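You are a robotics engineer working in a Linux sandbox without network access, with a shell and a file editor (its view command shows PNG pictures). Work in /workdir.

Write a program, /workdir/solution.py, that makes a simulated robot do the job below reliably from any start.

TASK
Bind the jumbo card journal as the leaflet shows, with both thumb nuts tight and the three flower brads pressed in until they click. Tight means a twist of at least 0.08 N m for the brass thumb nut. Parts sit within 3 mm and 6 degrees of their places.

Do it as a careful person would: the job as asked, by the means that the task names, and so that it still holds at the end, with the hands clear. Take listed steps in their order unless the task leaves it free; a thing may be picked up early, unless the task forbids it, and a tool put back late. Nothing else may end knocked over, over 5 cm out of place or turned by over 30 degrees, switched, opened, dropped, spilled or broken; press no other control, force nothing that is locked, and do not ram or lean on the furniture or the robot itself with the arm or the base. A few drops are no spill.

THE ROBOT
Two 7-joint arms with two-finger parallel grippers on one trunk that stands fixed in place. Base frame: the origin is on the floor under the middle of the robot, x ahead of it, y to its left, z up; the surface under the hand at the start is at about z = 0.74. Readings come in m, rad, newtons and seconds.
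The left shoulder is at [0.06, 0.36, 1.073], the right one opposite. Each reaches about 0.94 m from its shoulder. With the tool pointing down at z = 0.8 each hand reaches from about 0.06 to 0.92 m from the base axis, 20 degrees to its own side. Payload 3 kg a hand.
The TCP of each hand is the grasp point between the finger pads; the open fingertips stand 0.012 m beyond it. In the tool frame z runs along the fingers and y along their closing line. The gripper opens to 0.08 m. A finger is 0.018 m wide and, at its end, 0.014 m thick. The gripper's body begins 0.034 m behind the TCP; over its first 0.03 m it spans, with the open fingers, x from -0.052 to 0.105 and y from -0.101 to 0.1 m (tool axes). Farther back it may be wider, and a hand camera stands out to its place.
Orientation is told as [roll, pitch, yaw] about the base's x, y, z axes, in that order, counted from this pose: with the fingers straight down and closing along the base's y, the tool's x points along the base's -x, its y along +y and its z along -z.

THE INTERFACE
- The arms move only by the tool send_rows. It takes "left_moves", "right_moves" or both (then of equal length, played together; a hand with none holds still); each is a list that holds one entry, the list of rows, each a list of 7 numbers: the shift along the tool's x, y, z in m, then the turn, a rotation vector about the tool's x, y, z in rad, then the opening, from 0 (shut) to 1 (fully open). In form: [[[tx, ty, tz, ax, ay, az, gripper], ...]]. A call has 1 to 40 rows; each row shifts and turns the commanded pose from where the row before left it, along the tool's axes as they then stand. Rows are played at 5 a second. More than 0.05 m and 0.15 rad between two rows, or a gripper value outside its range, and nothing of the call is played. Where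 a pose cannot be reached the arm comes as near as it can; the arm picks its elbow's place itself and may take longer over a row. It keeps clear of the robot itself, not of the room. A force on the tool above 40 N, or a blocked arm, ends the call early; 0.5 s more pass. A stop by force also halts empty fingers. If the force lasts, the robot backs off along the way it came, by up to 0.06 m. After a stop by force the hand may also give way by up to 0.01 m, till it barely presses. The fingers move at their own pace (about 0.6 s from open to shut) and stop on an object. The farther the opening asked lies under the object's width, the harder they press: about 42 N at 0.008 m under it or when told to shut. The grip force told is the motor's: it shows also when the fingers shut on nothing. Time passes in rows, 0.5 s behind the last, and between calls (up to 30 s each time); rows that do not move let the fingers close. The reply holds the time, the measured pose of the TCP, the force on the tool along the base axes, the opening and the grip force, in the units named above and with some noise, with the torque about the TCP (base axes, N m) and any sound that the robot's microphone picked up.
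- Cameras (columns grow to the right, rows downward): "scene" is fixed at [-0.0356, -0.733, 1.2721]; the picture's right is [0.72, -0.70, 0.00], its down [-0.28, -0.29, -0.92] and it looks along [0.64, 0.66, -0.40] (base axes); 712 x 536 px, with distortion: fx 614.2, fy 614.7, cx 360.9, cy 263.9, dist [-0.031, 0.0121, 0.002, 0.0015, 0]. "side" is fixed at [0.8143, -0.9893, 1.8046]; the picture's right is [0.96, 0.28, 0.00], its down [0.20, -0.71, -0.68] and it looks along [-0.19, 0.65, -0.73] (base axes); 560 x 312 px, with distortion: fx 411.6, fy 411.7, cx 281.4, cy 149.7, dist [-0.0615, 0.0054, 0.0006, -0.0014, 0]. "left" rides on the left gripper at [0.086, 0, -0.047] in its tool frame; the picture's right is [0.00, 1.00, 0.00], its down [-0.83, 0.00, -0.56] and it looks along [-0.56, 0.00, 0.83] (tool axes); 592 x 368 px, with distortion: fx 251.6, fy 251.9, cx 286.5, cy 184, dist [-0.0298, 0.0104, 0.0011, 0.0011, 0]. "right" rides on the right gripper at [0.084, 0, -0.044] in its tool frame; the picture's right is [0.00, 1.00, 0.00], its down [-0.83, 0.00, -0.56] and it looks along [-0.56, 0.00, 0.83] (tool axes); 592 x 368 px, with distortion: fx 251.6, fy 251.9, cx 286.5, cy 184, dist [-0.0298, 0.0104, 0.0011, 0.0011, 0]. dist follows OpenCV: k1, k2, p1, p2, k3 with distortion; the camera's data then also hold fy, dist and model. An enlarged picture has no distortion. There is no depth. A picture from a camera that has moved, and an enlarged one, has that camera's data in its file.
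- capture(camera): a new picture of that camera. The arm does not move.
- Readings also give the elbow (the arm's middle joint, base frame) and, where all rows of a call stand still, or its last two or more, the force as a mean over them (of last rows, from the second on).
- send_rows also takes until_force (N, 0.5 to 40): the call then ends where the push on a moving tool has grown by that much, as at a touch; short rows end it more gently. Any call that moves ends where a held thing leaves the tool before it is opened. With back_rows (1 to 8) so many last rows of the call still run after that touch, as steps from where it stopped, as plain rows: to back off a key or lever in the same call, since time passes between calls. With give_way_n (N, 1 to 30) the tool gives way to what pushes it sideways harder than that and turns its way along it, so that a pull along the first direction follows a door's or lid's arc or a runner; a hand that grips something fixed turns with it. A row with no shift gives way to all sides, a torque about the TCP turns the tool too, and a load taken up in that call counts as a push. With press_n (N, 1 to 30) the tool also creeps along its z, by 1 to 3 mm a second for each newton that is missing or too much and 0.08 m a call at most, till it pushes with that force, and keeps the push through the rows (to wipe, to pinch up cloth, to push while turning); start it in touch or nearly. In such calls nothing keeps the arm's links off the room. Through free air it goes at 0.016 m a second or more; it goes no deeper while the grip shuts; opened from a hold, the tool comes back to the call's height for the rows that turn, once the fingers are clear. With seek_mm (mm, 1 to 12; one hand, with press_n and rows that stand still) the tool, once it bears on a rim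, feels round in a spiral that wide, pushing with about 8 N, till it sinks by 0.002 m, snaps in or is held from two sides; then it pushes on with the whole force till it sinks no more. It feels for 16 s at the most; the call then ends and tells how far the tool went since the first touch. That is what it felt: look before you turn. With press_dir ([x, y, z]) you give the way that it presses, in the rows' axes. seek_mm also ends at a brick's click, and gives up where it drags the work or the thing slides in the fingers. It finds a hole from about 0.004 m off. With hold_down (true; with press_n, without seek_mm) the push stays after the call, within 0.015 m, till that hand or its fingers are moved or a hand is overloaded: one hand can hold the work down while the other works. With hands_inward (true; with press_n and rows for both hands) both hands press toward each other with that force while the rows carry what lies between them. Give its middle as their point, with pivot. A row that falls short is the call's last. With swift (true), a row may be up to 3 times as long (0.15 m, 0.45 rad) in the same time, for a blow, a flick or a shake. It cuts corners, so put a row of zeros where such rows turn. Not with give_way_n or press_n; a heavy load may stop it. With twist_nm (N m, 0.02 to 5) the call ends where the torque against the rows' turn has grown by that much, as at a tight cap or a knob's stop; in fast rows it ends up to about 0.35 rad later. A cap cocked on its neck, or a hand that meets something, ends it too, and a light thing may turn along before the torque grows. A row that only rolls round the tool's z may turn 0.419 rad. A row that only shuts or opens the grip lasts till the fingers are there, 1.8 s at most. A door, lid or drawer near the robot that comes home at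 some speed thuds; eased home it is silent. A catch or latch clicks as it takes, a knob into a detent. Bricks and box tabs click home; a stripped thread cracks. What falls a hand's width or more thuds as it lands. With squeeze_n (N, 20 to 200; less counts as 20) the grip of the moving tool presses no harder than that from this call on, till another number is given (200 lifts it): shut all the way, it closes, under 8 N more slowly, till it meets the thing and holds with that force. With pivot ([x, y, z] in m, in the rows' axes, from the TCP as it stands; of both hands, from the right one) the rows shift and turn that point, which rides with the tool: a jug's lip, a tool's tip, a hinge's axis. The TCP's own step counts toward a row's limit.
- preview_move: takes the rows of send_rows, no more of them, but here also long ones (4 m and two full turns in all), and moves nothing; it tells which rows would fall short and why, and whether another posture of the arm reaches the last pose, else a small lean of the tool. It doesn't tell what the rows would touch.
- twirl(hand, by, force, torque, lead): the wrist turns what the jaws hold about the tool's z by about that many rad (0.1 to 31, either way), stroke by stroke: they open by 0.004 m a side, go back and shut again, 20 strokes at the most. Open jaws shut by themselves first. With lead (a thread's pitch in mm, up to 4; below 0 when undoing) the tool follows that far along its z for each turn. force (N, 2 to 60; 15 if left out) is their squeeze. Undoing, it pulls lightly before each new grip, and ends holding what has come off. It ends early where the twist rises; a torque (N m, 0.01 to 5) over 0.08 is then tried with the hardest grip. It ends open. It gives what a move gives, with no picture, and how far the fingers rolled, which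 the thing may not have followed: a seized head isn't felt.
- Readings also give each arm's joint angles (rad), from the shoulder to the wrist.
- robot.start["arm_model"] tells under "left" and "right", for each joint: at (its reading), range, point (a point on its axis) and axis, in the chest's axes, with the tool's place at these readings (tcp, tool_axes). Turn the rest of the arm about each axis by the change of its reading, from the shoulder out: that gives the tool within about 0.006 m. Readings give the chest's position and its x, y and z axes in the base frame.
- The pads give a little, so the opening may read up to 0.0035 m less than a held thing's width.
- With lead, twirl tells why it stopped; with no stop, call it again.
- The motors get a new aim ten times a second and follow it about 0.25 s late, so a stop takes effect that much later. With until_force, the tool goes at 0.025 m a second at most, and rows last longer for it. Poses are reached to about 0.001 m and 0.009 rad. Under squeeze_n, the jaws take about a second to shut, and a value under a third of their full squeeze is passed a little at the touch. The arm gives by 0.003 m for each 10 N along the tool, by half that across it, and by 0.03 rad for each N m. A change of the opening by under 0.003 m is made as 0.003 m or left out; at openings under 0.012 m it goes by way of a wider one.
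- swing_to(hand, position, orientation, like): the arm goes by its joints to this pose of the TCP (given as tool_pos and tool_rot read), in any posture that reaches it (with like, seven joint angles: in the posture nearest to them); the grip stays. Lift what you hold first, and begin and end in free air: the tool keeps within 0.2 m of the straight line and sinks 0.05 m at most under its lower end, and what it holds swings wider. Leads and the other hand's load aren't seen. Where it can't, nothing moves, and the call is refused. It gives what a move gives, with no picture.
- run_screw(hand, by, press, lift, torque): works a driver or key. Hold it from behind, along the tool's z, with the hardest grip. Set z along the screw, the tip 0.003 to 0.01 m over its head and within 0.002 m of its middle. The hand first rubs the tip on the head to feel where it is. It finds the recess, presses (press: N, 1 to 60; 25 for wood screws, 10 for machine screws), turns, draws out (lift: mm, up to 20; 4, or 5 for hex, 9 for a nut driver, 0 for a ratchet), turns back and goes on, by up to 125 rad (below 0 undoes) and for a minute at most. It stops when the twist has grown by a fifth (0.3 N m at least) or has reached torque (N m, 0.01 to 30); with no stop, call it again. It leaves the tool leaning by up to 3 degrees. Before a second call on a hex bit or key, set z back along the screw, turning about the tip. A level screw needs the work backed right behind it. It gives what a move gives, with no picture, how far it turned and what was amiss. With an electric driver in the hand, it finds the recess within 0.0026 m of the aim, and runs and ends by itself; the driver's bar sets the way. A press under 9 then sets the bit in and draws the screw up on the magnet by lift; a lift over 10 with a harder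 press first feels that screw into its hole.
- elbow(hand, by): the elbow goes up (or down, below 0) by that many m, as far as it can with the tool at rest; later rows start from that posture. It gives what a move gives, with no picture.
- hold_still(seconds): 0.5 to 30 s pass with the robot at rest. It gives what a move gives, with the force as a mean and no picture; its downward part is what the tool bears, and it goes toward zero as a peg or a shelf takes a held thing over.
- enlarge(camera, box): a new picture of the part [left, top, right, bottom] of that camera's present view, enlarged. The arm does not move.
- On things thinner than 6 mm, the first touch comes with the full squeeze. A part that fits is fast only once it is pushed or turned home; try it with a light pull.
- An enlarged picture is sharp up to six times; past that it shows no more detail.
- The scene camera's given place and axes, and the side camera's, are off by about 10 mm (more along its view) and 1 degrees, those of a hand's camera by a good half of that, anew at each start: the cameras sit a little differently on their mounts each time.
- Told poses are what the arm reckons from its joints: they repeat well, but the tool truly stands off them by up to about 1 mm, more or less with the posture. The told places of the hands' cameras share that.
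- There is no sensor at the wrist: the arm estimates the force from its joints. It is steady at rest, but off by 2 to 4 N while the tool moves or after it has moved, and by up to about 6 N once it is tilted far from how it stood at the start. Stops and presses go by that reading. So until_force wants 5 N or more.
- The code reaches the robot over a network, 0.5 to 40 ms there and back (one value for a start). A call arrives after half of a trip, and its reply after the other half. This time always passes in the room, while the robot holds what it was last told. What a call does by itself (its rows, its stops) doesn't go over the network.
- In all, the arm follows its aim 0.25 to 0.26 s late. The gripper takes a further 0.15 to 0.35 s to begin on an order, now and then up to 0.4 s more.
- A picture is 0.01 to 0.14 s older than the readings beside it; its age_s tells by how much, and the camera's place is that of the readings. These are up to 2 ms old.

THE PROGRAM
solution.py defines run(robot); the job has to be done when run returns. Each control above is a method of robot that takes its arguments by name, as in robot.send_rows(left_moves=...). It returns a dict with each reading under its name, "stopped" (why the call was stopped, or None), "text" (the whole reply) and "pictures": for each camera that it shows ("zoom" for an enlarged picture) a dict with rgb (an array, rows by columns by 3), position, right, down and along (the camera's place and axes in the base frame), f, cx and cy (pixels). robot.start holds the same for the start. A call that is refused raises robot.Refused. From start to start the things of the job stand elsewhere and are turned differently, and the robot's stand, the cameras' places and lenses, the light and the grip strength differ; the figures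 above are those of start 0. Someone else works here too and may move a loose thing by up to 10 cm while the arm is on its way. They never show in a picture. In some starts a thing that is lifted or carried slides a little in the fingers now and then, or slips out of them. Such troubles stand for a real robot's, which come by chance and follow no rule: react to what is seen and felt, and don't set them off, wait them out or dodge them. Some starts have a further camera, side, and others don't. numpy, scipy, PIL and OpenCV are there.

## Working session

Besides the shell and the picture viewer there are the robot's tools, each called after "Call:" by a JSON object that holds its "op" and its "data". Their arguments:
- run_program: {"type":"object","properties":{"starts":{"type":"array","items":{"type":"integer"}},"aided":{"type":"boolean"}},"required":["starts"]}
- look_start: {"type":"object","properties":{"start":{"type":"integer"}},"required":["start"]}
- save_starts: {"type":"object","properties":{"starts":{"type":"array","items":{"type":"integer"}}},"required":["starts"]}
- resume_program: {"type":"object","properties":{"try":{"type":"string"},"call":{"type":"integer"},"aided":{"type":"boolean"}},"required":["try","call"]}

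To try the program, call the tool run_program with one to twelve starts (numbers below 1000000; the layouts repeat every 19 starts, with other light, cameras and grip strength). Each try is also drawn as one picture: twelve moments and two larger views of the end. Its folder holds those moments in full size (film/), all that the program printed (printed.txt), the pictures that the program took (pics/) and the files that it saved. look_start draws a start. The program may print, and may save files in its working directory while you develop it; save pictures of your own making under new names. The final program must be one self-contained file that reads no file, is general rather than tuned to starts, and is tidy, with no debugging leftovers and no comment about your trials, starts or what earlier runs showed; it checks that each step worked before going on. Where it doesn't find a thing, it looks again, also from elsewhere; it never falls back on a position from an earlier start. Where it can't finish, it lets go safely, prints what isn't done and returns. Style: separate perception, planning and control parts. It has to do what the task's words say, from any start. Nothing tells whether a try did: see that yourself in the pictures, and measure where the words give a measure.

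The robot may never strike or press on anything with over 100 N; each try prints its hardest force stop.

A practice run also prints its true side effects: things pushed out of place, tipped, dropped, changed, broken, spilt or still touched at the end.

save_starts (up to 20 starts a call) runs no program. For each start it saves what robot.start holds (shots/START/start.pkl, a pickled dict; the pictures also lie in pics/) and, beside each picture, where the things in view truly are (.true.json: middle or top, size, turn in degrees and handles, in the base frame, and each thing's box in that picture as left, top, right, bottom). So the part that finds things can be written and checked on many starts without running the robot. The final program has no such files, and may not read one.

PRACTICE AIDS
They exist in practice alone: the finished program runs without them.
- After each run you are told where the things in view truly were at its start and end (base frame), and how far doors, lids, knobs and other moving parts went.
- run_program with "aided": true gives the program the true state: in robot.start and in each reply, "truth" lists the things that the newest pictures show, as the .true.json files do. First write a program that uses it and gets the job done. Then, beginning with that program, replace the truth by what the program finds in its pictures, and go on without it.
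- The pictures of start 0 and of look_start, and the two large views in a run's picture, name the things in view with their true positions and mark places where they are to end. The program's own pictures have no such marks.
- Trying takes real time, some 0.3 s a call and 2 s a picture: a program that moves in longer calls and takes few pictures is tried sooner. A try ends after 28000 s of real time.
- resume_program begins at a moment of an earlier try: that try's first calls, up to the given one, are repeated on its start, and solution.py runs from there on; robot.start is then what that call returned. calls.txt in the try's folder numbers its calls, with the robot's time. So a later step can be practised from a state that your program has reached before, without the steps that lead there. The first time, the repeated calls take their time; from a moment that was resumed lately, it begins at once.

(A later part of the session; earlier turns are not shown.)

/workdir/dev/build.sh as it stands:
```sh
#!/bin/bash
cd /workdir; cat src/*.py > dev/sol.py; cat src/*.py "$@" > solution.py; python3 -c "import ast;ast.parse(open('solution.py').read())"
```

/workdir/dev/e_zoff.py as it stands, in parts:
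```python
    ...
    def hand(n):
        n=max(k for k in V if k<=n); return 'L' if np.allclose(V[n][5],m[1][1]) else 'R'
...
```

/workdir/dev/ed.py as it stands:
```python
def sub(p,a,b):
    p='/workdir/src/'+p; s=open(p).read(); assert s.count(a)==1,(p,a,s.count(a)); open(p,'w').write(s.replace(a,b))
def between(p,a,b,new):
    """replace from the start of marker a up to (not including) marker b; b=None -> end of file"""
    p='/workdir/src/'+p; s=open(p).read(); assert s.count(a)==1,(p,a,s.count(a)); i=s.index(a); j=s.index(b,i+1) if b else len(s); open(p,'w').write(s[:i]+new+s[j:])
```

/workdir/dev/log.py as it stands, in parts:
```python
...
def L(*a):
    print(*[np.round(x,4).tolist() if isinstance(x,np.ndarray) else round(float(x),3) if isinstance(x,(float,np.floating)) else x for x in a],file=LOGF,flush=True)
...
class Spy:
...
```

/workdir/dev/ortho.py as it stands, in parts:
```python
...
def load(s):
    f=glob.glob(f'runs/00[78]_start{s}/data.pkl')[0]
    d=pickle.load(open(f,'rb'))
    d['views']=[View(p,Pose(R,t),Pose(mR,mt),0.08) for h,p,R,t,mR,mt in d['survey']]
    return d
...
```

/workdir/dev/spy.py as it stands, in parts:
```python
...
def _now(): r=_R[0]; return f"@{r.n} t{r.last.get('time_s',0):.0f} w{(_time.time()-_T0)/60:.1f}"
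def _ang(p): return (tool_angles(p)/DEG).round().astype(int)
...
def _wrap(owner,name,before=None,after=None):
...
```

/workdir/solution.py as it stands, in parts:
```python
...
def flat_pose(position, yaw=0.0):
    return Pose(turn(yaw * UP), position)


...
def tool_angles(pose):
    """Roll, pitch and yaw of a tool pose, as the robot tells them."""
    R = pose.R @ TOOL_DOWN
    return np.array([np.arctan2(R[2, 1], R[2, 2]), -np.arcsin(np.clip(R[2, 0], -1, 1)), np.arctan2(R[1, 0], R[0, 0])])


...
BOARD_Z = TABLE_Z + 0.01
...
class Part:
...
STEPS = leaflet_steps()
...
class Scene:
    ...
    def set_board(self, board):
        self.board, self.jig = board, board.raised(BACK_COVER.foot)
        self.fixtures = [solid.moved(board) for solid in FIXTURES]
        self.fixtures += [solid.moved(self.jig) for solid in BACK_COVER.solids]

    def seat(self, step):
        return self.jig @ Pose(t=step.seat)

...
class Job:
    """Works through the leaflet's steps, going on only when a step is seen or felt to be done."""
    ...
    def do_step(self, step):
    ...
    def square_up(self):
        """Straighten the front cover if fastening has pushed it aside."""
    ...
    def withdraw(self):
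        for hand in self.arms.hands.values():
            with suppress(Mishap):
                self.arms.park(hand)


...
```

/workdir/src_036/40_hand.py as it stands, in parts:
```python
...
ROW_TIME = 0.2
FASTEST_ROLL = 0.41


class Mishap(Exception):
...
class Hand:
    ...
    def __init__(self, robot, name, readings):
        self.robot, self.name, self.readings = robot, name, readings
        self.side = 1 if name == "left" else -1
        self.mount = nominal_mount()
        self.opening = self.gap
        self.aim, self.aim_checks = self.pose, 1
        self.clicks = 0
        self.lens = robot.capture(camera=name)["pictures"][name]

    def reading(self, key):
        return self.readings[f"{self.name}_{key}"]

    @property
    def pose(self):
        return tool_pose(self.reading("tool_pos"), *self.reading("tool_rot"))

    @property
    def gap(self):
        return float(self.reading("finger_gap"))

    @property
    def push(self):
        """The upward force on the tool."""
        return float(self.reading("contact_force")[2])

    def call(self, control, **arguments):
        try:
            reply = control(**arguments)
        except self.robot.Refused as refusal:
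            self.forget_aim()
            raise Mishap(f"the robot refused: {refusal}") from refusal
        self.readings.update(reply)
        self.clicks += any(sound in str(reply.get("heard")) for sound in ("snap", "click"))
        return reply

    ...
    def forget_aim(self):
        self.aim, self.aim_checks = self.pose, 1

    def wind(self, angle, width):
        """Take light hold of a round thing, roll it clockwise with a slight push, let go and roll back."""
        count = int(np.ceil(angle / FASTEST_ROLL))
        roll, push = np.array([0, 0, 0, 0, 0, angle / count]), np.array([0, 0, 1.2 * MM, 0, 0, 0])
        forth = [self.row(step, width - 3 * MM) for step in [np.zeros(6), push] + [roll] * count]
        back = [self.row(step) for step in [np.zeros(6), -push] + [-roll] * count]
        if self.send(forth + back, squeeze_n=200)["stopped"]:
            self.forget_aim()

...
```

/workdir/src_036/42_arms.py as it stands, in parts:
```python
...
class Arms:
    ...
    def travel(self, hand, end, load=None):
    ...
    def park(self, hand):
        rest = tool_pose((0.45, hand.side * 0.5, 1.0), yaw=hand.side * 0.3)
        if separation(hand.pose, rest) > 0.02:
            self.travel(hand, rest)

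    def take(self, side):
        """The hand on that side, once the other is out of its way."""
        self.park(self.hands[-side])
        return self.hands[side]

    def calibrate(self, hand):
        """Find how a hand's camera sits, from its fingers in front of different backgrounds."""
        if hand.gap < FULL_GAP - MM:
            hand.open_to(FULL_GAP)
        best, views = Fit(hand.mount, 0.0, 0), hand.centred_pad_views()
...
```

View /workdir/pics/m.png

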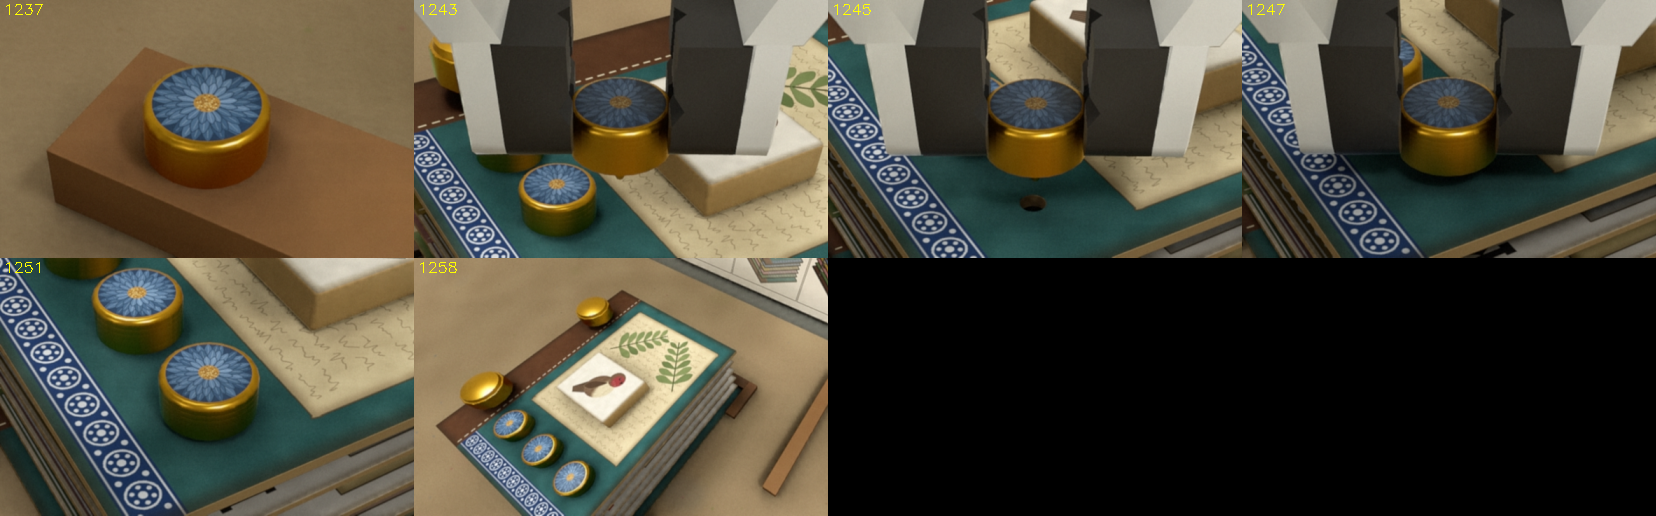

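View /workdir/runs/036_start279/film.png

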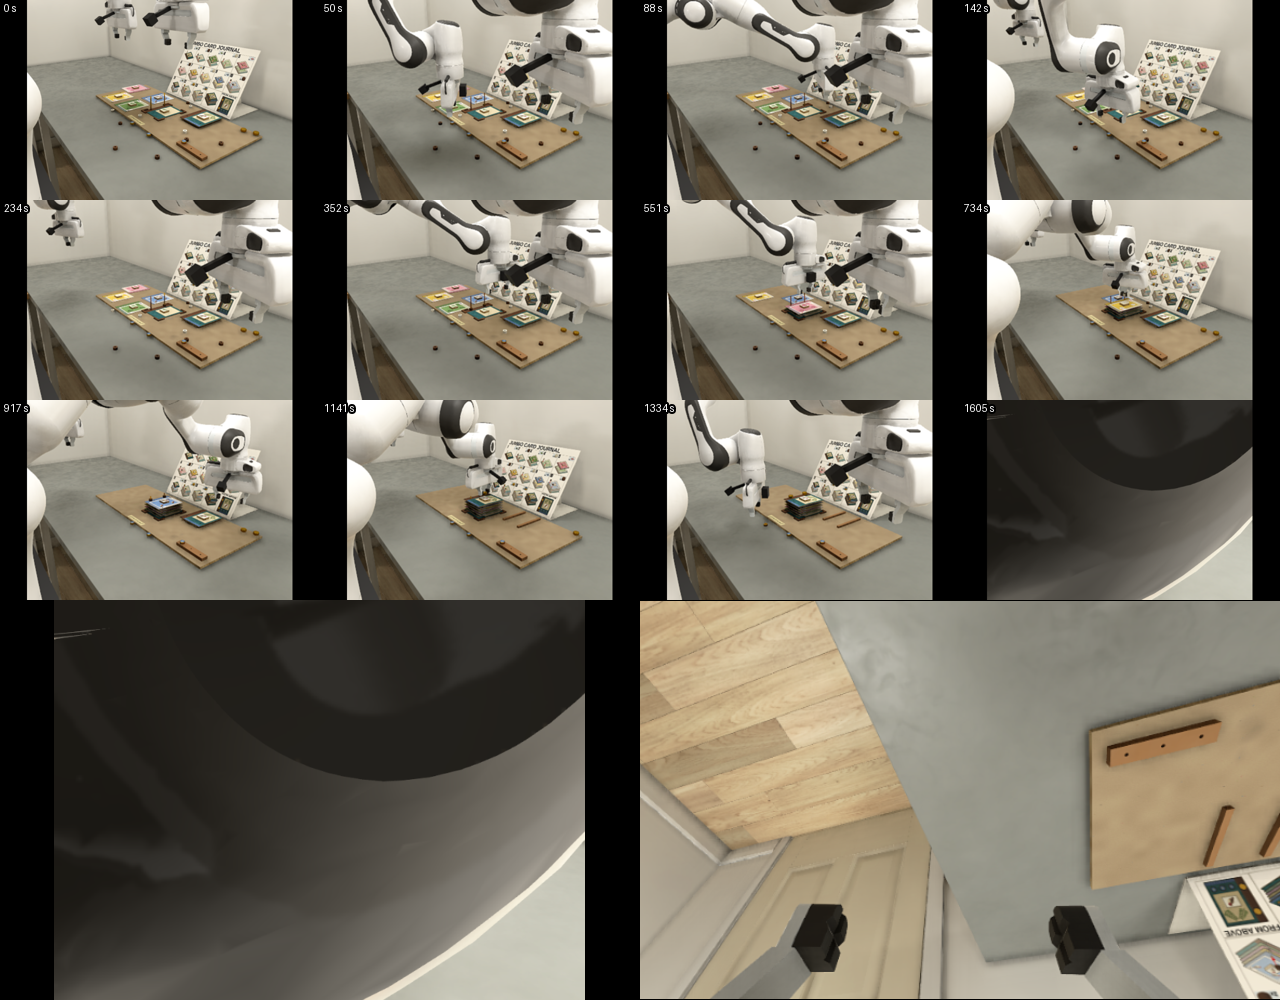

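```bash
cd /workdir
grep -h "MISHAP.*\]" runs/0[12]*/log.txt | cut -c1-200 | tail -12; python3 - <<'E'
import pickle,glob,numpy as np
np.set_printoptions(precision=2,suppress=True)
J={'left':[],'right':[]}
for f in glob.glob('/workdir/shots/*/start.pkl'):
    s=pickle.load(open(f,'rb'))
    for h in J: J[h].append(s[h+'_joint angles'])
for h in J: print(h,len(J[h]),np.min(J[h],0),np.max(J[h],0))
m=s['arm_model']['right']; print([j['range'] for j in (m['joints'] if isinstance(m,dict) and 'joints' in m else [])] or str(m)[:600])
E
cat dev/log.py | head -40; grep -n "def plan_route" -A32 src/30_paths.py; grep -n "def tool_pose" -A14 src/10_geometry.py
```

```text
  MISHAP the hand was stopped on its way @249 t228 w4.8 [-0.25, 1.49, 0.1] [0.1, -0.4, -1.0] [0.82, 0.642, -0.031, 2.166, -0.178, -0.162, 0.166]
  MISHAP the hand was stopped on its way @643 t688 w16.7 [0.38, -0.12, 0.04] [-0.5, -0.5, -0.5] [0.684, 0.562, 0.073, 1.979, -0.08, 0.595, -0.476]
  MISHAP the hand was stopped on its way @971 t1089 w41.7 [-0.74, 0.75, 0.32] [0.3, 1.3, -1.1] [0.236, 0.449, 0.23, 2.178, -0.22, 0.525, -0.288]
  MISHAP the hand was stopped on its way @835 t961 w24.2 [0.26, 0.49, -0.2] [-1.2, -1.1, 0.5] [0.667, 0.773, -0.141, 1.504, 0.129, 0.881, 0.476]
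  MISHAP the hand was stopped on its way @390 t378 w7.6 [-0.13, 0.09, 0.49] [0.1, 0.8, -0.1] [0.258, 0.569, 0.117, 1.894, -0.094, 0.688, -0.019]
  MISHAP the hand was stopped on its way @676 t751 w18.4 [-0.4, 0.95, -0.3] [0.1, 1.4, -1.3] [0.051, 0.634, 0.281, 1.937, -0.295, 0.607, -1.04]
  MISHAP the hand was stopped on its way @361 t371 w8.0 [0.8, -0.37, 0.15] [0.4, -2.2, -2.0] [-1.592, -0.888, 2.035, 2.098, 1.169, 0.813, -0.665]
  MISHAP the hand was stopped on its way @511 t536 w11.9 [0.29, -0.19, -0.22] [-0.3, 0.0, -0.7] [0.297, 0.614, 0.138, 1.81, -0.112, 0.731, -0.157]
  MISHAP the hand was stopped on its way @250 t207 w4.0 [-0.44, 0.28, -0.42] [-2.1, 0.2, -2.4] [0.421, 0.45, 0.112, 2.121, -0.08, 0.579, -0.234]
  MISHAP the hand was stopped on its way @355 t314 w6.0 [-0.29, 0.18, -0.1] [-2.9, 0.7, -2.3] [0.438, 0.471, 0.18, 2.164, -0.164, 0.52, -0.532]
  MISHAP the fingers met something beside it @501 t496 w10.8 [0.54, 1.56, 5.62] [1.8, 4.3, 6.2] [0.457, 1.286, -0.073, 0.927, 0.511, 0.49, -0.712]
  MISHAP the fingers met something beside it @650 t698 w15.1 [1.26, -0.27, -0.05] [0.7, 0.6, 0.8] [-0.393, 0.731, 0.496, 2.065, -0.192, 0.417, -1.4]
left 28 [ 0.01 -0.32  0.    1.51 -0.04  0.83  0.02] [0.61 0.41 0.16 2.39 0.05 1.23 0.71]
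right 28 [-0.15 -0.59 -0.03  1.88 -0.01  0.83 -0.14] [0.27 0.11 0.13 2.85 0.05 1.15 0.35]
{'at': [0.10716, -0.30212, 0.08587, 2.52008, 0.03229, 0.92206, 0.16912], 'range': [[-2.86234, 2.86234], [-1.72788, 1.72788], [-2.86234, 2.86234], [0.10472, 3.03687], [-2.86234, 2.86234], [-0.57596, 3.12414], [-3.64774, 2.07694]], 'point': [[0.06, -0.36, 0.0], [0.06, -0.36, 0.0], [-0.0335, -0.3701, 0.3017], [0.0438, -0.3546, 0.3261], [0.3941, -0.2919, 0.1601], [0.3941, -0.2919, 0.1601], [0.4809, -0.277, 0.0532]], 'axis': [[0.0, 0.0, 1.0], [-0.107, 0.9943, 0.0], [-0.2959, -0.0319, 0.9547], [-0.188, 0.9818, -0.0255], [0.7858, 0.1348, -0.6036], [-0.1689, 0.9856, 0.0002], [0.0006, 0.0003, -1.0]], '
import pickle,time as _time,traceback
LOGF=None
def L(*a):
    print(*[np.round(x,4).tolist() if isinstance(x,np.ndarray) else round(float(x),3) if isinstance(x,(float,np.floating)) else x for x in a],file=LOGF,flush=True)
def mm(v): return (np.asarray(v)*1e3).round(2)
class Spy:
    def __init__(s,robot):
        global LOGF
        LOGF=open('log.txt','w'); s.r=robot; s.n=0; s.seen=set(); s.tf=open('truth.txt','w'); s.last=robot.start; s.truth=robot.start.get('truth')
    def __getattr__(s,k):
        f=getattr(s.r,k)
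        if k in('start','Refused'): return f
        def g(**kw):
            s.n+=1; r=f(**kw)
            if r.get('truth'):
                s.truth=r['truth']
                for e in s.truth:
                    key=(tuple(e.get('centre') or ()),e.get('tilt'),e.get('yaw'))
                    if key not in s.seen: s.seen.add(key); print(s.n,e.get('name'),*key,file=s.tf,flush=True)
            if k not in('enlarge','capture','preview_move'):
                extra={q:v for q,v in r.items() if not q.startswith(('left','right','chest','stopped in')) and q not in('text','pictures','truth','time_s','stops so far') and v}
                if extra or k!='send_rows': L('   #',s.n,k,{q:v for q,v in kw.items() if 'moves' not in q},str(extra)[:125])
                s.last=r
            return r
        return g
73:def plan_route(side, start, end, solids, gap, load=None):
74-    """Waypoints that rise from the start, cross over everything and come straight down on the end.
75-
76-    load holds the points of a carried part in the tool frame. If no route is quite free, the best one is given.
77-    """
78-    def room_at(pose):
79-        if stretch(side, pose) > max(LONGEST_STRETCH, stretch(side, start)) + MM:
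80-            return -1.0
81-        room = hand_clearance(solids, pose, round(gap, 3), TRAVEL_MARGIN)[0]
82-        return room if load is None else min(room, clearance(solids, pose(load), TRAVEL_MARGIN))
83-
84-    def drawn_in(pose):
85-        away = (pose.t - SHOULDER * (1, side, 1)) * (1, 1, 0)
86-        return pose.shifted(-unit(away) * max(np.linalg.norm(away) - 0.58, 0))
87-
88-    routes, wanted = [], min(room_at(start), room_at(end)) - MM
89-    for z in TRAVEL_HEIGHTS:
90-        first, last = (pose.at_height(max(pose.t[2], z)) for pose in (start, end))
91-        for waypoints in ([first, last], [first, drawn_in(first), drawn_in(last), last]):
92-            routes.append((min(map(room_at, path_through(side, waypoints, 0.012, 0.1))), waypoints + [end]))
93-            if routes[-1][0] >= max(wanted, 8 * MM):
94-                return routes[-1][1]
95-    return max(routes, key=lambda route: route[0])[1]
96-
97-
98-def plan_viewpoints(side, mount, target, solids, count, distance):
99-    """Tool poses from which the camera sees the target from well spread directions."""
100-    candidates = []
101-    for yaw, pitch, sideways, forward, further in product((0, -0.6, 0.6, -1.2, 1.2, -1.8, 1.8), (0, -0.3, -0.55, 0.3),
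102-                                                          (0, -0.6, 0.6), (-0.45, -0.1, 0.25), (0, 0.05, 0.12)):
103-        tool = tool_pose((0, 0, 0), 0, pitch, bearing(side, target) + yaw)
104-        ray = tool.R @ mount.R @ unit((sideways, forward, 1))
105-        tool = tool.shifted(target - (distance + further) * ray - tool(mount.t))
71:def tool_pose(position, roll=0.0, pitch=0.0, yaw=0.0):
72-    return Pose(Rotation.from_euler("xyz", [roll, pitch, yaw]).as_matrix() @ TOOL_DOWN, position)
73-
74-
75-def tool_angles(pose):
76-    """Roll, pitch and yaw of a tool pose, as the robot tells them."""
77-    R = pose.R @ TOOL_DOWN
78-    return np.array([np.arctan2(R[2, 1], R[2, 2]), -np.arcsin(np.clip(R[2, 0], -1, 1)), np.arctan2(R[1, 0], R[0, 0])])
79-
80-
81-def rotation_between(a, b):
82-    """The rotation vector, in the axes of pose a, that turns it like pose b."""
83-    return Rotation.from_matrix(a.R.T @ b.R).as_rotvec()
84-
85-
```

```bash
cd /workdir && cat > /tmp/e3.py <<'E'
from ed import *
sub('40_hand.py','''        self.clicks = 0
''','''        self.clicks = 0
        self.first_joints = [float(angle) for angle in self.reading("joint angles")]
''')
sub('40_hand.py','''    def call(self, control, **arguments):
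''','''    @property
    def is_wound_up(self):
        """Whether the upper arm has rolled over, which shortens the arm's reach and makes it less exact."""
        return abs(self.reading("joint angles")[2]) > np.pi / 2

    def call(self, control, **arguments):
''')
sub('40_hand.py','''    def wind(self, angle, width):
''','''    def restore_posture(self):
        """Swing the arm back into the posture that it began in; the tool ends where it is now."""
        self.call(self.robot.swing_to, hand=self.name, position=self.pose.t.tolist(),
                  orientation=tool_angles(self.pose).tolist(), like=self.first_joints)
        self.forget_aim()

    def wind(self, angle, width):
''')
sub('42_arms.py','''            self.travel(hand, rest)

    def take(self, side):
        """The hand on that side, once the other is out of its way."""
        self.park(self.hands[-side])
''','''            self.travel(hand, rest)
        if hand.is_wound_up:
            with suppress(Mishap):
                hand.restore_posture()

    def take(self, side):
        """The hand on that side, once the other is out of its way and its own arm is in a good posture."""
        self.park(self.hands[-side])
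        if self.hands[side].is_wound_up:
            self.park(self.hands[side])
''')
E
dev/py /tmp/e3.py && cat > /tmp/g.py <<'E'
import pickle
s=pickle.load(open('/workdir/shots/279/start.pkl','rb'))
open('/workdir/dev/t_wind.py','w').write('''

_J=%r
def _say(job,tag):
    for h in job.arms.hands.values(): L(tag,h.name,h.reading('joint angles'),h.reading('elbow'),h.pose.t.round(4),_ang(h.pose),h.reading('contact_force'))
def run(robot):
    _R[0]=r=Spy(robot); job=Job(r); sc=job.scene
    try:
        for k,h in job.arms.hands.items(): h.first_joints=_J[h.name]
        sc.set_board(flat_pose(np.array([0.6655,0.0207,BOARD_Z]),0.0))
        sc.fitted=[Part(s.kind,sc.seat(s)) for s in STEPS[:18]]
        _wrap(Hand,'restore_posture',before=lambda h:_say(job,'before '+_now()),after=lambda r,h:_say(job,'after '+_now()))
        _say(job,'start'); job.arms.take(-1); _say(job,'taken')
        job.arms.calibrate(job.arms.hands[-1]); job.arms.calibrate(job.arms.take(1))
        job.do_step(STEPS[18]); job.do_step(STEPS[19])
        job.square_up(); job.withdraw(); _say(job,'end'); print('done')
    except Exception: L('CRASH',traceback.format_exc()); print('CRASH')
'''%{h:[float(x) for x in s[h+'_joint angles']] for h in('left','right')})
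E
python3 /tmp/g.py && dev/build.sh dev/log.py dev/spy.py dev/t_wind.py && python3 -m py_compile solution.py
```

```text
(no output)
```

Call:
{"op": "resume_program", "data": {"try": "036_start279", "call": 1149, "aided": true}}

```text
start 279: the program ran to its end; ended at 1658 s after 218 calls; force stops 0; side effects: none; picture: runs/038_start279/film.png
truly, at the start (base frame, m): brown spacer bead middle [0.809, 0.029, 0.754], turned 12.0 degrees; brown spacer bead middle [0.582, -0.218, 0.754], turned 5.0 degrees; green fern page middle [0.593, 0.165, 0.755], turned -90.0 degrees; white spacer bead middle [0.615, -0.172, 0.754], turned 85.0 degrees; white spacer bead middle [0.557, 0.035, 0.754], turned 157.0 degrees; pink aster page middle [0.73, 0.357, 0.755], turned 89.0 degrees; brown spacer bead middle [0.655, -0.303, 0.754], turned 26.0 degrees; brown spacer bead middle [0.47, 0.04, 0.744], turned -52.0 degrees; yellow daisy page middle [0.593, 0.3, 0.755], turned -90.0 degrees; white spacer bead middle [0.788, -0.013, 0.754], turned 57.0 degrees; white spacer bead middle [0.502, 0.17, 0.744], turned -82.0 degrees; blue finch page middle [0.737, 0.165, 0.755], turned -90.0 degrees; brown spacer bead middle [0.453, -0.231, 0.744], turned 20.0 degrees; brown spacer bead middle [0.373, -0.111, 0.744], turned 103.0 degrees; front cover middle [0.737, -0.13, 0.764], turned -90.0 degrees; brass thumb nut middle [0.789, -0.29, 0.757], turned 8.0 degrees
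truly, at the end (base frame, m): brown spacer bead middle [0.63, 0.063, 0.799], turned -168.0 degrees; brown spacer bead middle [0.63, 0.063, 0.757], turned -13.0 degrees; green fern page middle [0.665, 0.021, 0.767], turned -90.0 degrees; white spacer bead middle [0.702, 0.063, 0.788], turned 54.0 degrees; white spacer bead middle [0.701, 0.063, 0.767], turned 96.0 degrees; pink aster page middle [0.666, 0.021, 0.777], turned -90.0 degrees; brown spacer bead middle [0.702, 0.063, 0.778], turned 8.0 degrees; brown spacer bead middle [0.702, 0.063, 0.757], turned -4.0 degrees; yellow daisy page middle [0.666, 0.021, 0.787], turned -90.0 degrees; white spacer bead middle [0.63, 0.063, 0.788], turned 66.0 degrees; white spacer bead middle [0.63, 0.064, 0.767], turned -112.0 degrees; blue finch page middle [0.666, 0.021, 0.798], turned -90.0 degrees; brown spacer bead middle [0.702, 0.063, 0.799], turned 5.0 degrees; brown spacer bead middle [0.63, 0.063, 0.778], turned 173.0 degrees; front cover middle [0.666, 0.021, 0.809], turned -90.0 degrees; brass thumb nut middle [0.701, 0.063, 0.814], turned -7.0 degrees
done
```

```bash
cd /workdir && cp dev/solution_036.py solution.py && d=$(ls -d runs/03[7-9]_start279 | tail -1) && echo $d && cut -c1-210 $d/log.txt | grep -v "inhand\|below\|shut"
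```

```text
runs/038_start279
start left [-0.696, -0.321, 0.351, 2.595, 0.148, 0.855, -0.162] [0.058, 0.321, 1.3971] [0.4502, 0.5007, 0.9994] [0, 0, 17] [0.0, 0.0, 0.7]
start right [2.857, -1.292, -1.887, 1.433, -1.239, 1.309, 0.276] [0.3801, -0.3719, 1.1359] [0.676, -0.0027, 0.8558] [0, 0, 45] [-0.5, 0.9, -0.3]
taken left [-0.696, -0.321, 0.351, 2.595, 0.148, 0.855, -0.162] [0.058, 0.321, 1.3971] [0.4502, 0.5006, 0.9994] [0, 0, 17] [0.2, 0.8, 0.3]
taken right [1.038, -1.121, -1.236, 2.513, -1.045, 1.391, 0.747] [-0.011, -0.634, 1.235] [0.4475, -0.4982, 1.0002] [0, 0, -18] [-0.1, 0.5, -0.6]
mount [95.37, 0.74, -49.45] s0.99/144 @7
mount [95.4, 0.89, -49.36] s1.00/144 @13
mount [95.48, 0.92, -49.11] s1.00/288 @15
mount [82.52, -3.56, -43.0] s1.00/144 @18
mount [82.5, -3.61, -42.96] s1.00/144 @24
mount [82.4, -3.68, -43.2] s1.00/288 @26
STEP 18 brad @26 t1475 w38.5
SURVEY @26 t1475 w38.5
 found brad [0.504, -0.108, 0.749] 0.4 @76
 try [0.504, -0.108, 0.749] 0.4 R final [0, 0, 15] [0, 0, 45] c1.0 @76 t1509 w39.0
  mark [0.1, 0.08, -0.61] s1.00/84 @90
  lower True [-0.08, 0.16, -0.22] [0.1, 1.3, 0.1] gap 14.3
  lower True [-0.08, 0.16, -0.22] [0.0, 1.2, 0.2] gap 14.3
  seat [-0.17, 0.17, -0.78] z 809.4 1.0 s0.89/77 @108
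   # 111 send_rows {'until_force': 26.0} {'heard': 'snap'}
  press [-0.23, 0.95, 5.09] 9.2
STEP 19 brad @112 t1553 w40.6
SURVEY @112 t1553 w40.6
 found brad [0.549, -0.234, 0.763] 0.8 @167
 try [0.549, -0.234, 0.763] 0.8 R final [0, 0, 45] [0, -1, 60] c1.2 @167 t1592 w41.2
  mark [-0.06, -0.1, -0.38] s1.00/84 @179
  lower True [0.32, 0.18, -0.54] [-0.3, 0.6, -0.4] gap 14.3
  lower True [0.32, 0.08, -0.54] [-0.3, 0.5, -0.4] gap 14.3
  seat [0.16, -0.14, -0.51] z 809.9 0.1 s0.87/75 @198
   # 201 send_rows {'until_force': 26.0} {'heard': 'snap'}
  press [0.1, -0.06, 4.2] 8.2
SQUARE @202 t1638 w43.1
  MISHAP the hand did not arrive @212 t1650 w43.2 [0.0, -0.0, 0.1] [0.1, 1.6, 0.2] [2.857, -1.503, -1.552, 1.323, -1.51, 1.606, 0.476]
  MISHAP the hand did not arrive @216 t1653 w43.2 [-0.0, -0.1, -0.1] [0.2, 1.7, 0.2] [2.857, -1.503, -1.552, 1.323, -1.51, 1.606, 0.476]
  lying [0.14, -0.12, -0.08] 0.7 s0.76/162 @216
end left [-0.724, -0.325, 0.38, 2.595, 0.161, 0.857, -0.164] [0.0591, 0.3179, 1.3969] [0.4504, 0.5001, 0.9996] [0, 0, 17] [-0.4, 0.4, 1.4]
end right [1.157, -1.445, -1.236, 2.491, -1.225, 1.665, 0.85] [0.0069, -0.675, 1.1388] [0.4472, -0.4983, 0.9983] [0, 0, -17] [-0.9, 2.4, -0.9]
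```

```bash
cd /workdir && cat > /tmp/e4.py <<'E'
from ed import *
sub('40_hand.py','''[2]) > np.pi / 2
''','''[2]) > WIDEST_ARM_ROLL
''')
sub('40_hand.py','''FASTEST_ROLL = 0.41
''','''FASTEST_ROLL = 0.41
WIDEST_ARM_ROLL = 0.9
''')
E
dev/py /tmp/e4.py && dev/build.sh dev/log.py dev/spy.py dev/t_wind.py
```

```text
(no output)
```

Call:
{"op": "resume_program", "data": {"try": "036_start279", "call": 1149, "aided": true}}

```text
start 279: the program ran to its end; ended at 1631 s after 200 calls; force stops 0; side effects: none; picture: runs/039_start279/film.png
truly, at the start (base frame, m): brown spacer bead middle [0.809, 0.029, 0.754], turned 12.0 degrees; brown spacer bead middle [0.582, -0.218, 0.754], turned 5.0 degrees; green fern page middle [0.593, 0.165, 0.755], turned -90.0 degrees; white spacer bead middle [0.615, -0.172, 0.754], turned 85.0 degrees; white spacer bead middle [0.557, 0.035, 0.754], turned 157.0 degrees; pink aster page middle [0.73, 0.357, 0.755], turned 89.0 degrees; brown spacer bead middle [0.655, -0.303, 0.754], turned 26.0 degrees; brown spacer bead middle [0.47, 0.04, 0.744], turned -52.0 degrees; yellow daisy page middle [0.593, 0.3, 0.755], turned -90.0 degrees; white spacer bead middle [0.788, -0.013, 0.754], turned 57.0 degrees; white spacer bead middle [0.502, 0.17, 0.744], turned -82.0 degrees; blue finch page middle [0.737, 0.165, 0.755], turned -90.0 degrees; brown spacer bead middle [0.453, -0.231, 0.744], turned 20.0 degrees; brown spacer bead middle [0.373, -0.111, 0.744], turned 103.0 degrees; front cover middle [0.737, -0.13, 0.764], turned -90.0 degrees; brass thumb nut middle [0.789, -0.29, 0.757], turned 8.0 degrees
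truly, at the end (base frame, m): green fern page middle [0.666, 0.021, 0.767], turned -90.0 degrees; pink aster page middle [0.666, 0.021, 0.777], turned -90.0 degrees; yellow daisy page middle [0.666, 0.021, 0.787], turned -90.0 degrees; blue finch page middle [0.666, 0.021, 0.798], turned -90.0 degrees; front cover middle [0.666, 0.021, 0.809], turned -90.0 degrees; brass thumb nut middle [0.701, 0.063, 0.814], turned -7.0 degrees; brass thumb nut middle [0.629, 0.063, 0.814], turned -140.0 degrees; flower brad middle [0.625, 0.01, 0.806], turned -176.0 degrees; flower brad middle [0.625, -0.015, 0.806], turned -107.0 degrees; flower brad middle [0.625, 0.035, 0.806], turned -87.0 degrees
done
```

```bash
cd /workdir && cp dev/solution_036.py solution.py && d=$(ls -d runs/0[34][0-9]_start279 | tail -1) && echo $d && cut -c1-230 $d/log.txt | grep -v "inhand\|below\|shut\|mount\| left "
```

```text
runs/039_start279
start right [2.857, -1.292, -1.887, 1.433, -1.239, 1.309, 0.276] [0.38, -0.3719, 1.1362] [0.6759, -0.0027, 0.8559] [0, 0, 45] [-0.5, 0.9, -0.3]
before @5 t1470 w0.1 right [1.037, -1.121, -1.237, 2.513, -1.045, 1.388, 0.74] [-0.0122, -0.634, 1.2349] [0.4476, -0.499, 1.0] [0, 0, -17] [-0.6, 0.6, -1.0]
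   # 6 swing_to {'hand': 'right', 'position': [0.4476, -0.499, 1.0], 'orientation': [0.002, -0.0019999999999999996, -0.304], 'like': [0.211, -0.113, 0.098, 2.194, 0.012, 1.059, 0.302]} {}
after @6 t1472 w0.1 right [-0.094, -0.323, -0.253, 2.608, -0.101, 0.848, 0.037] [0.0339, -0.3781, 1.3981] [0.4477, -0.4991, 0.9996] [0, 0, -17] [-1.1, 0.9, 0.2]
taken right [-0.094, -0.323, -0.253, 2.608, -0.101, 0.848, 0.037] [0.0339, -0.3781, 1.3981] [0.4477, -0.4991, 0.9996] [0, 0, -17] [-1.1, 0.9, 0.2]
STEP 18 brad @27 t1477 w0.2
SURVEY @27 t1477 w0.2
 found brad [0.505, -0.108, 0.749] 0.5 @75
 try [0.505, -0.108, 0.749] 0.5 R final [-1, 0, 0] [0, 0, 45] c0.7 @75 t1507 w0.7
  mark [0.16, -0.21, -0.17] s1.00/84 @85
  lower True [-0.02, 0.21, 0.35] [-0.8, 0.9, -0.4] gap 14.5
  lower True [-0.12, 0.21, 0.25] [-0.8, 1.0, -0.4] gap 14.5
  seat [0.04, 0.23, -0.52] z 810.1 0.1 s0.86/76 @102
   # 105 send_rows {'until_force': 26.0} {'heard': 'snap'}
  press [0.39, 0.28, 4.6] 10.4
STEP 19 brad @106 t1544 w2.1
SURVEY @106 t1544 w2.1
 found brad [0.549, -0.234, 0.763] 0.5 @156
 try [0.549, -0.234, 0.763] 0.5 R final [0, 0, 45] [0, -1, 60] c1.1 @156 t1577 w2.6
  mark [0.58, 0.01, -0.55] s1.00/84 @166
  lower True [0.3, 0.03, 0.71] [0.0, 0.4, -0.8] gap 14.3
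  lower True [0.4, 0.03, 0.81] [-0.1, 0.3, -0.7] gap 14.3
  seat [0.11, -0.17, -0.05] z 810.2 0.2 s0.89/75 @183
   # 186 send_rows {'until_force': 26.0} {'heard': 'snap'}
  press [0.51, -0.54, 4.5] 7.6
SQUARE @187 t1617 w4.1
  lying [0.66, -0.41, 0.09] 0.7 s0.82/438 @198
end right [-0.108, -0.316, -0.237, 2.599, -0.094, 0.852, 0.026] [0.036, -0.3769, 1.398] [0.4496, -0.4996, 1.0003] [0, 0, -17] [-0.2, 0.3, 0.0]
```

```bash
cd /workdir; ls; ls dev src; cmp solution.py dev/solution_036.py && echo same_as_036
```

```text
__pycache__
dev
pics
runs
shots
solution.py
src
src_019
src_020
src_023
src_026
src_027
src_032
src_036
start0
dev:
base0.py
base1.py
build.sh
cal0.py
cal1.pkl
cal1.py
cal2.pkl
cal2.py
close0.pkl
close1.pkl
close13.pkl
close15.pkl
close17.pkl
close3.pkl
close4.pkl
close5.pkl
close6.pkl
close7.pkl
close8.pkl
close9.pkl
cr.py
dimfit.py
dimfit2.py
e_208.py
e_208b.py
e_208c.py
e_208d.py
e_208e.py
e_210.py
e_212.py
e_256.py
e_258.py
e_258b.py
e_37.py
e_ba.py
e_bradlow.py
e_close.py
e_close2.py
e_dead.py
e_gap.py
e_line.py
e_list.py
e_map.py
e_marks.py
e_nuts.py
e_plan.py
e_post.py
e_postz.py
e_rec.py
e_recset.py
e_rest.py
e_rest2.py
e_rim.py
e_room.py
e_seatb.py
e_shut.py
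e_survey.py
e_told.py
e_zoff.py
ed.py
ends.py
log.py
mock.py
mont.py
orb.py
ortho.py
pad.pkl
padfit.py
pic.py
py
recsum.sh
rv.py
sol.py
solution_020.py
solution_027.py
solution_032.py
solution_036.py
spy.py
t_cal.py
t_clear.py
t_close.py
t_level.py
t_orbit.py
t_phys.py
t_post.py
t_press.py
t_rim.py
t_run1.py
t_run2.py
t_run3.py
t_say.py
t_survey.py
t_wind.py
torque.py
unused.py

src:
00_head.py
10_geometry.py
15_kit.py
20_views.py
22_survey.py
24_parts.py
26_fits.py
30_paths.py
32_grasps.py
34_steps.py
40_hand.py
42_arms.py
44_lookout.py
46_handling.py
50_job.py
same_as_036
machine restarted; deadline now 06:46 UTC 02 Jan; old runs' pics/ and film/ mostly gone
resume 032_258@1218 with dev/t_say.py (solution.py DIAG; restore with dev/build.sh)
035 confirmed: 78 N = press on tipped brad. run 036 = CLEAN unaided 270-281 (dev/solution_036.py, src_036); solution.py is clean
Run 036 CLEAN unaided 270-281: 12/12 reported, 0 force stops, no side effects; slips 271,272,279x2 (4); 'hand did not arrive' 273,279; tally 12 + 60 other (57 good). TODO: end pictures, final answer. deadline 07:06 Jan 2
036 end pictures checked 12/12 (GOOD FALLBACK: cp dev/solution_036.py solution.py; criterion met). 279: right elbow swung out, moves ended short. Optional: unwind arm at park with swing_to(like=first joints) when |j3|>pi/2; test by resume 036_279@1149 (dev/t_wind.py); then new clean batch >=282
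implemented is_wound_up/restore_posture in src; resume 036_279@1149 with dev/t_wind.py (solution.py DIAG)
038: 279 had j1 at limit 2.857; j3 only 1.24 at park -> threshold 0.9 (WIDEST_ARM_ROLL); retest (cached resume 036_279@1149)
```

```bash
cd /workdir; diff -r src src_036 2>/dev/null || diff -r src dev/src_036; cat dev/build.sh
```

```text
diff -r src/40_hand.py src_036/40_hand.py
7d6
< WIDEST_ARM_ROLL = 0.9
28d26
<         self.first_joints = [float(angle) for angle in self.reading("joint angles")]
47,51d44
<     @property
<     def is_wound_up(self):
<         """Whether the upper arm has rolled over, which shortens the arm's reach and makes it less exact."""
<         return abs(self.reading("joint angles")[2]) > WIDEST_ARM_ROLL
< 
108,113d100
< 
<     def restore_posture(self):
<         """Swing the arm back into the posture that it began in; the tool ends where it is now."""
<         self.call(self.robot.swing_to, hand=self.name, position=self.pose.t.tolist(),
<                   orientation=tool_angles(self.pose).tolist(), like=self.first_joints)
<         self.forget_aim()
diff -r src/42_arms.py src_036/42_arms.py
33,35d32
<         if hand.is_wound_up:
<             with suppress(Mishap):
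<                 hand.restore_posture()
38c35
<         """The hand on that side, once the other is out of its way and its own arm is in a good posture."""
---
>         """The hand on that side, once the other is out of its way."""
40,41d36
<         if self.hands[side].is_wound_up:
<             self.park(self.hands[side])
#!/bin/bash
cd /workdir; cat src/*.py > dev/sol.py; cat src/*.py "$@" > solution.py; python3 -c "import ast;ast.parse(open('solution.py').read())"diff: dev/src_036: No such file or directory
```

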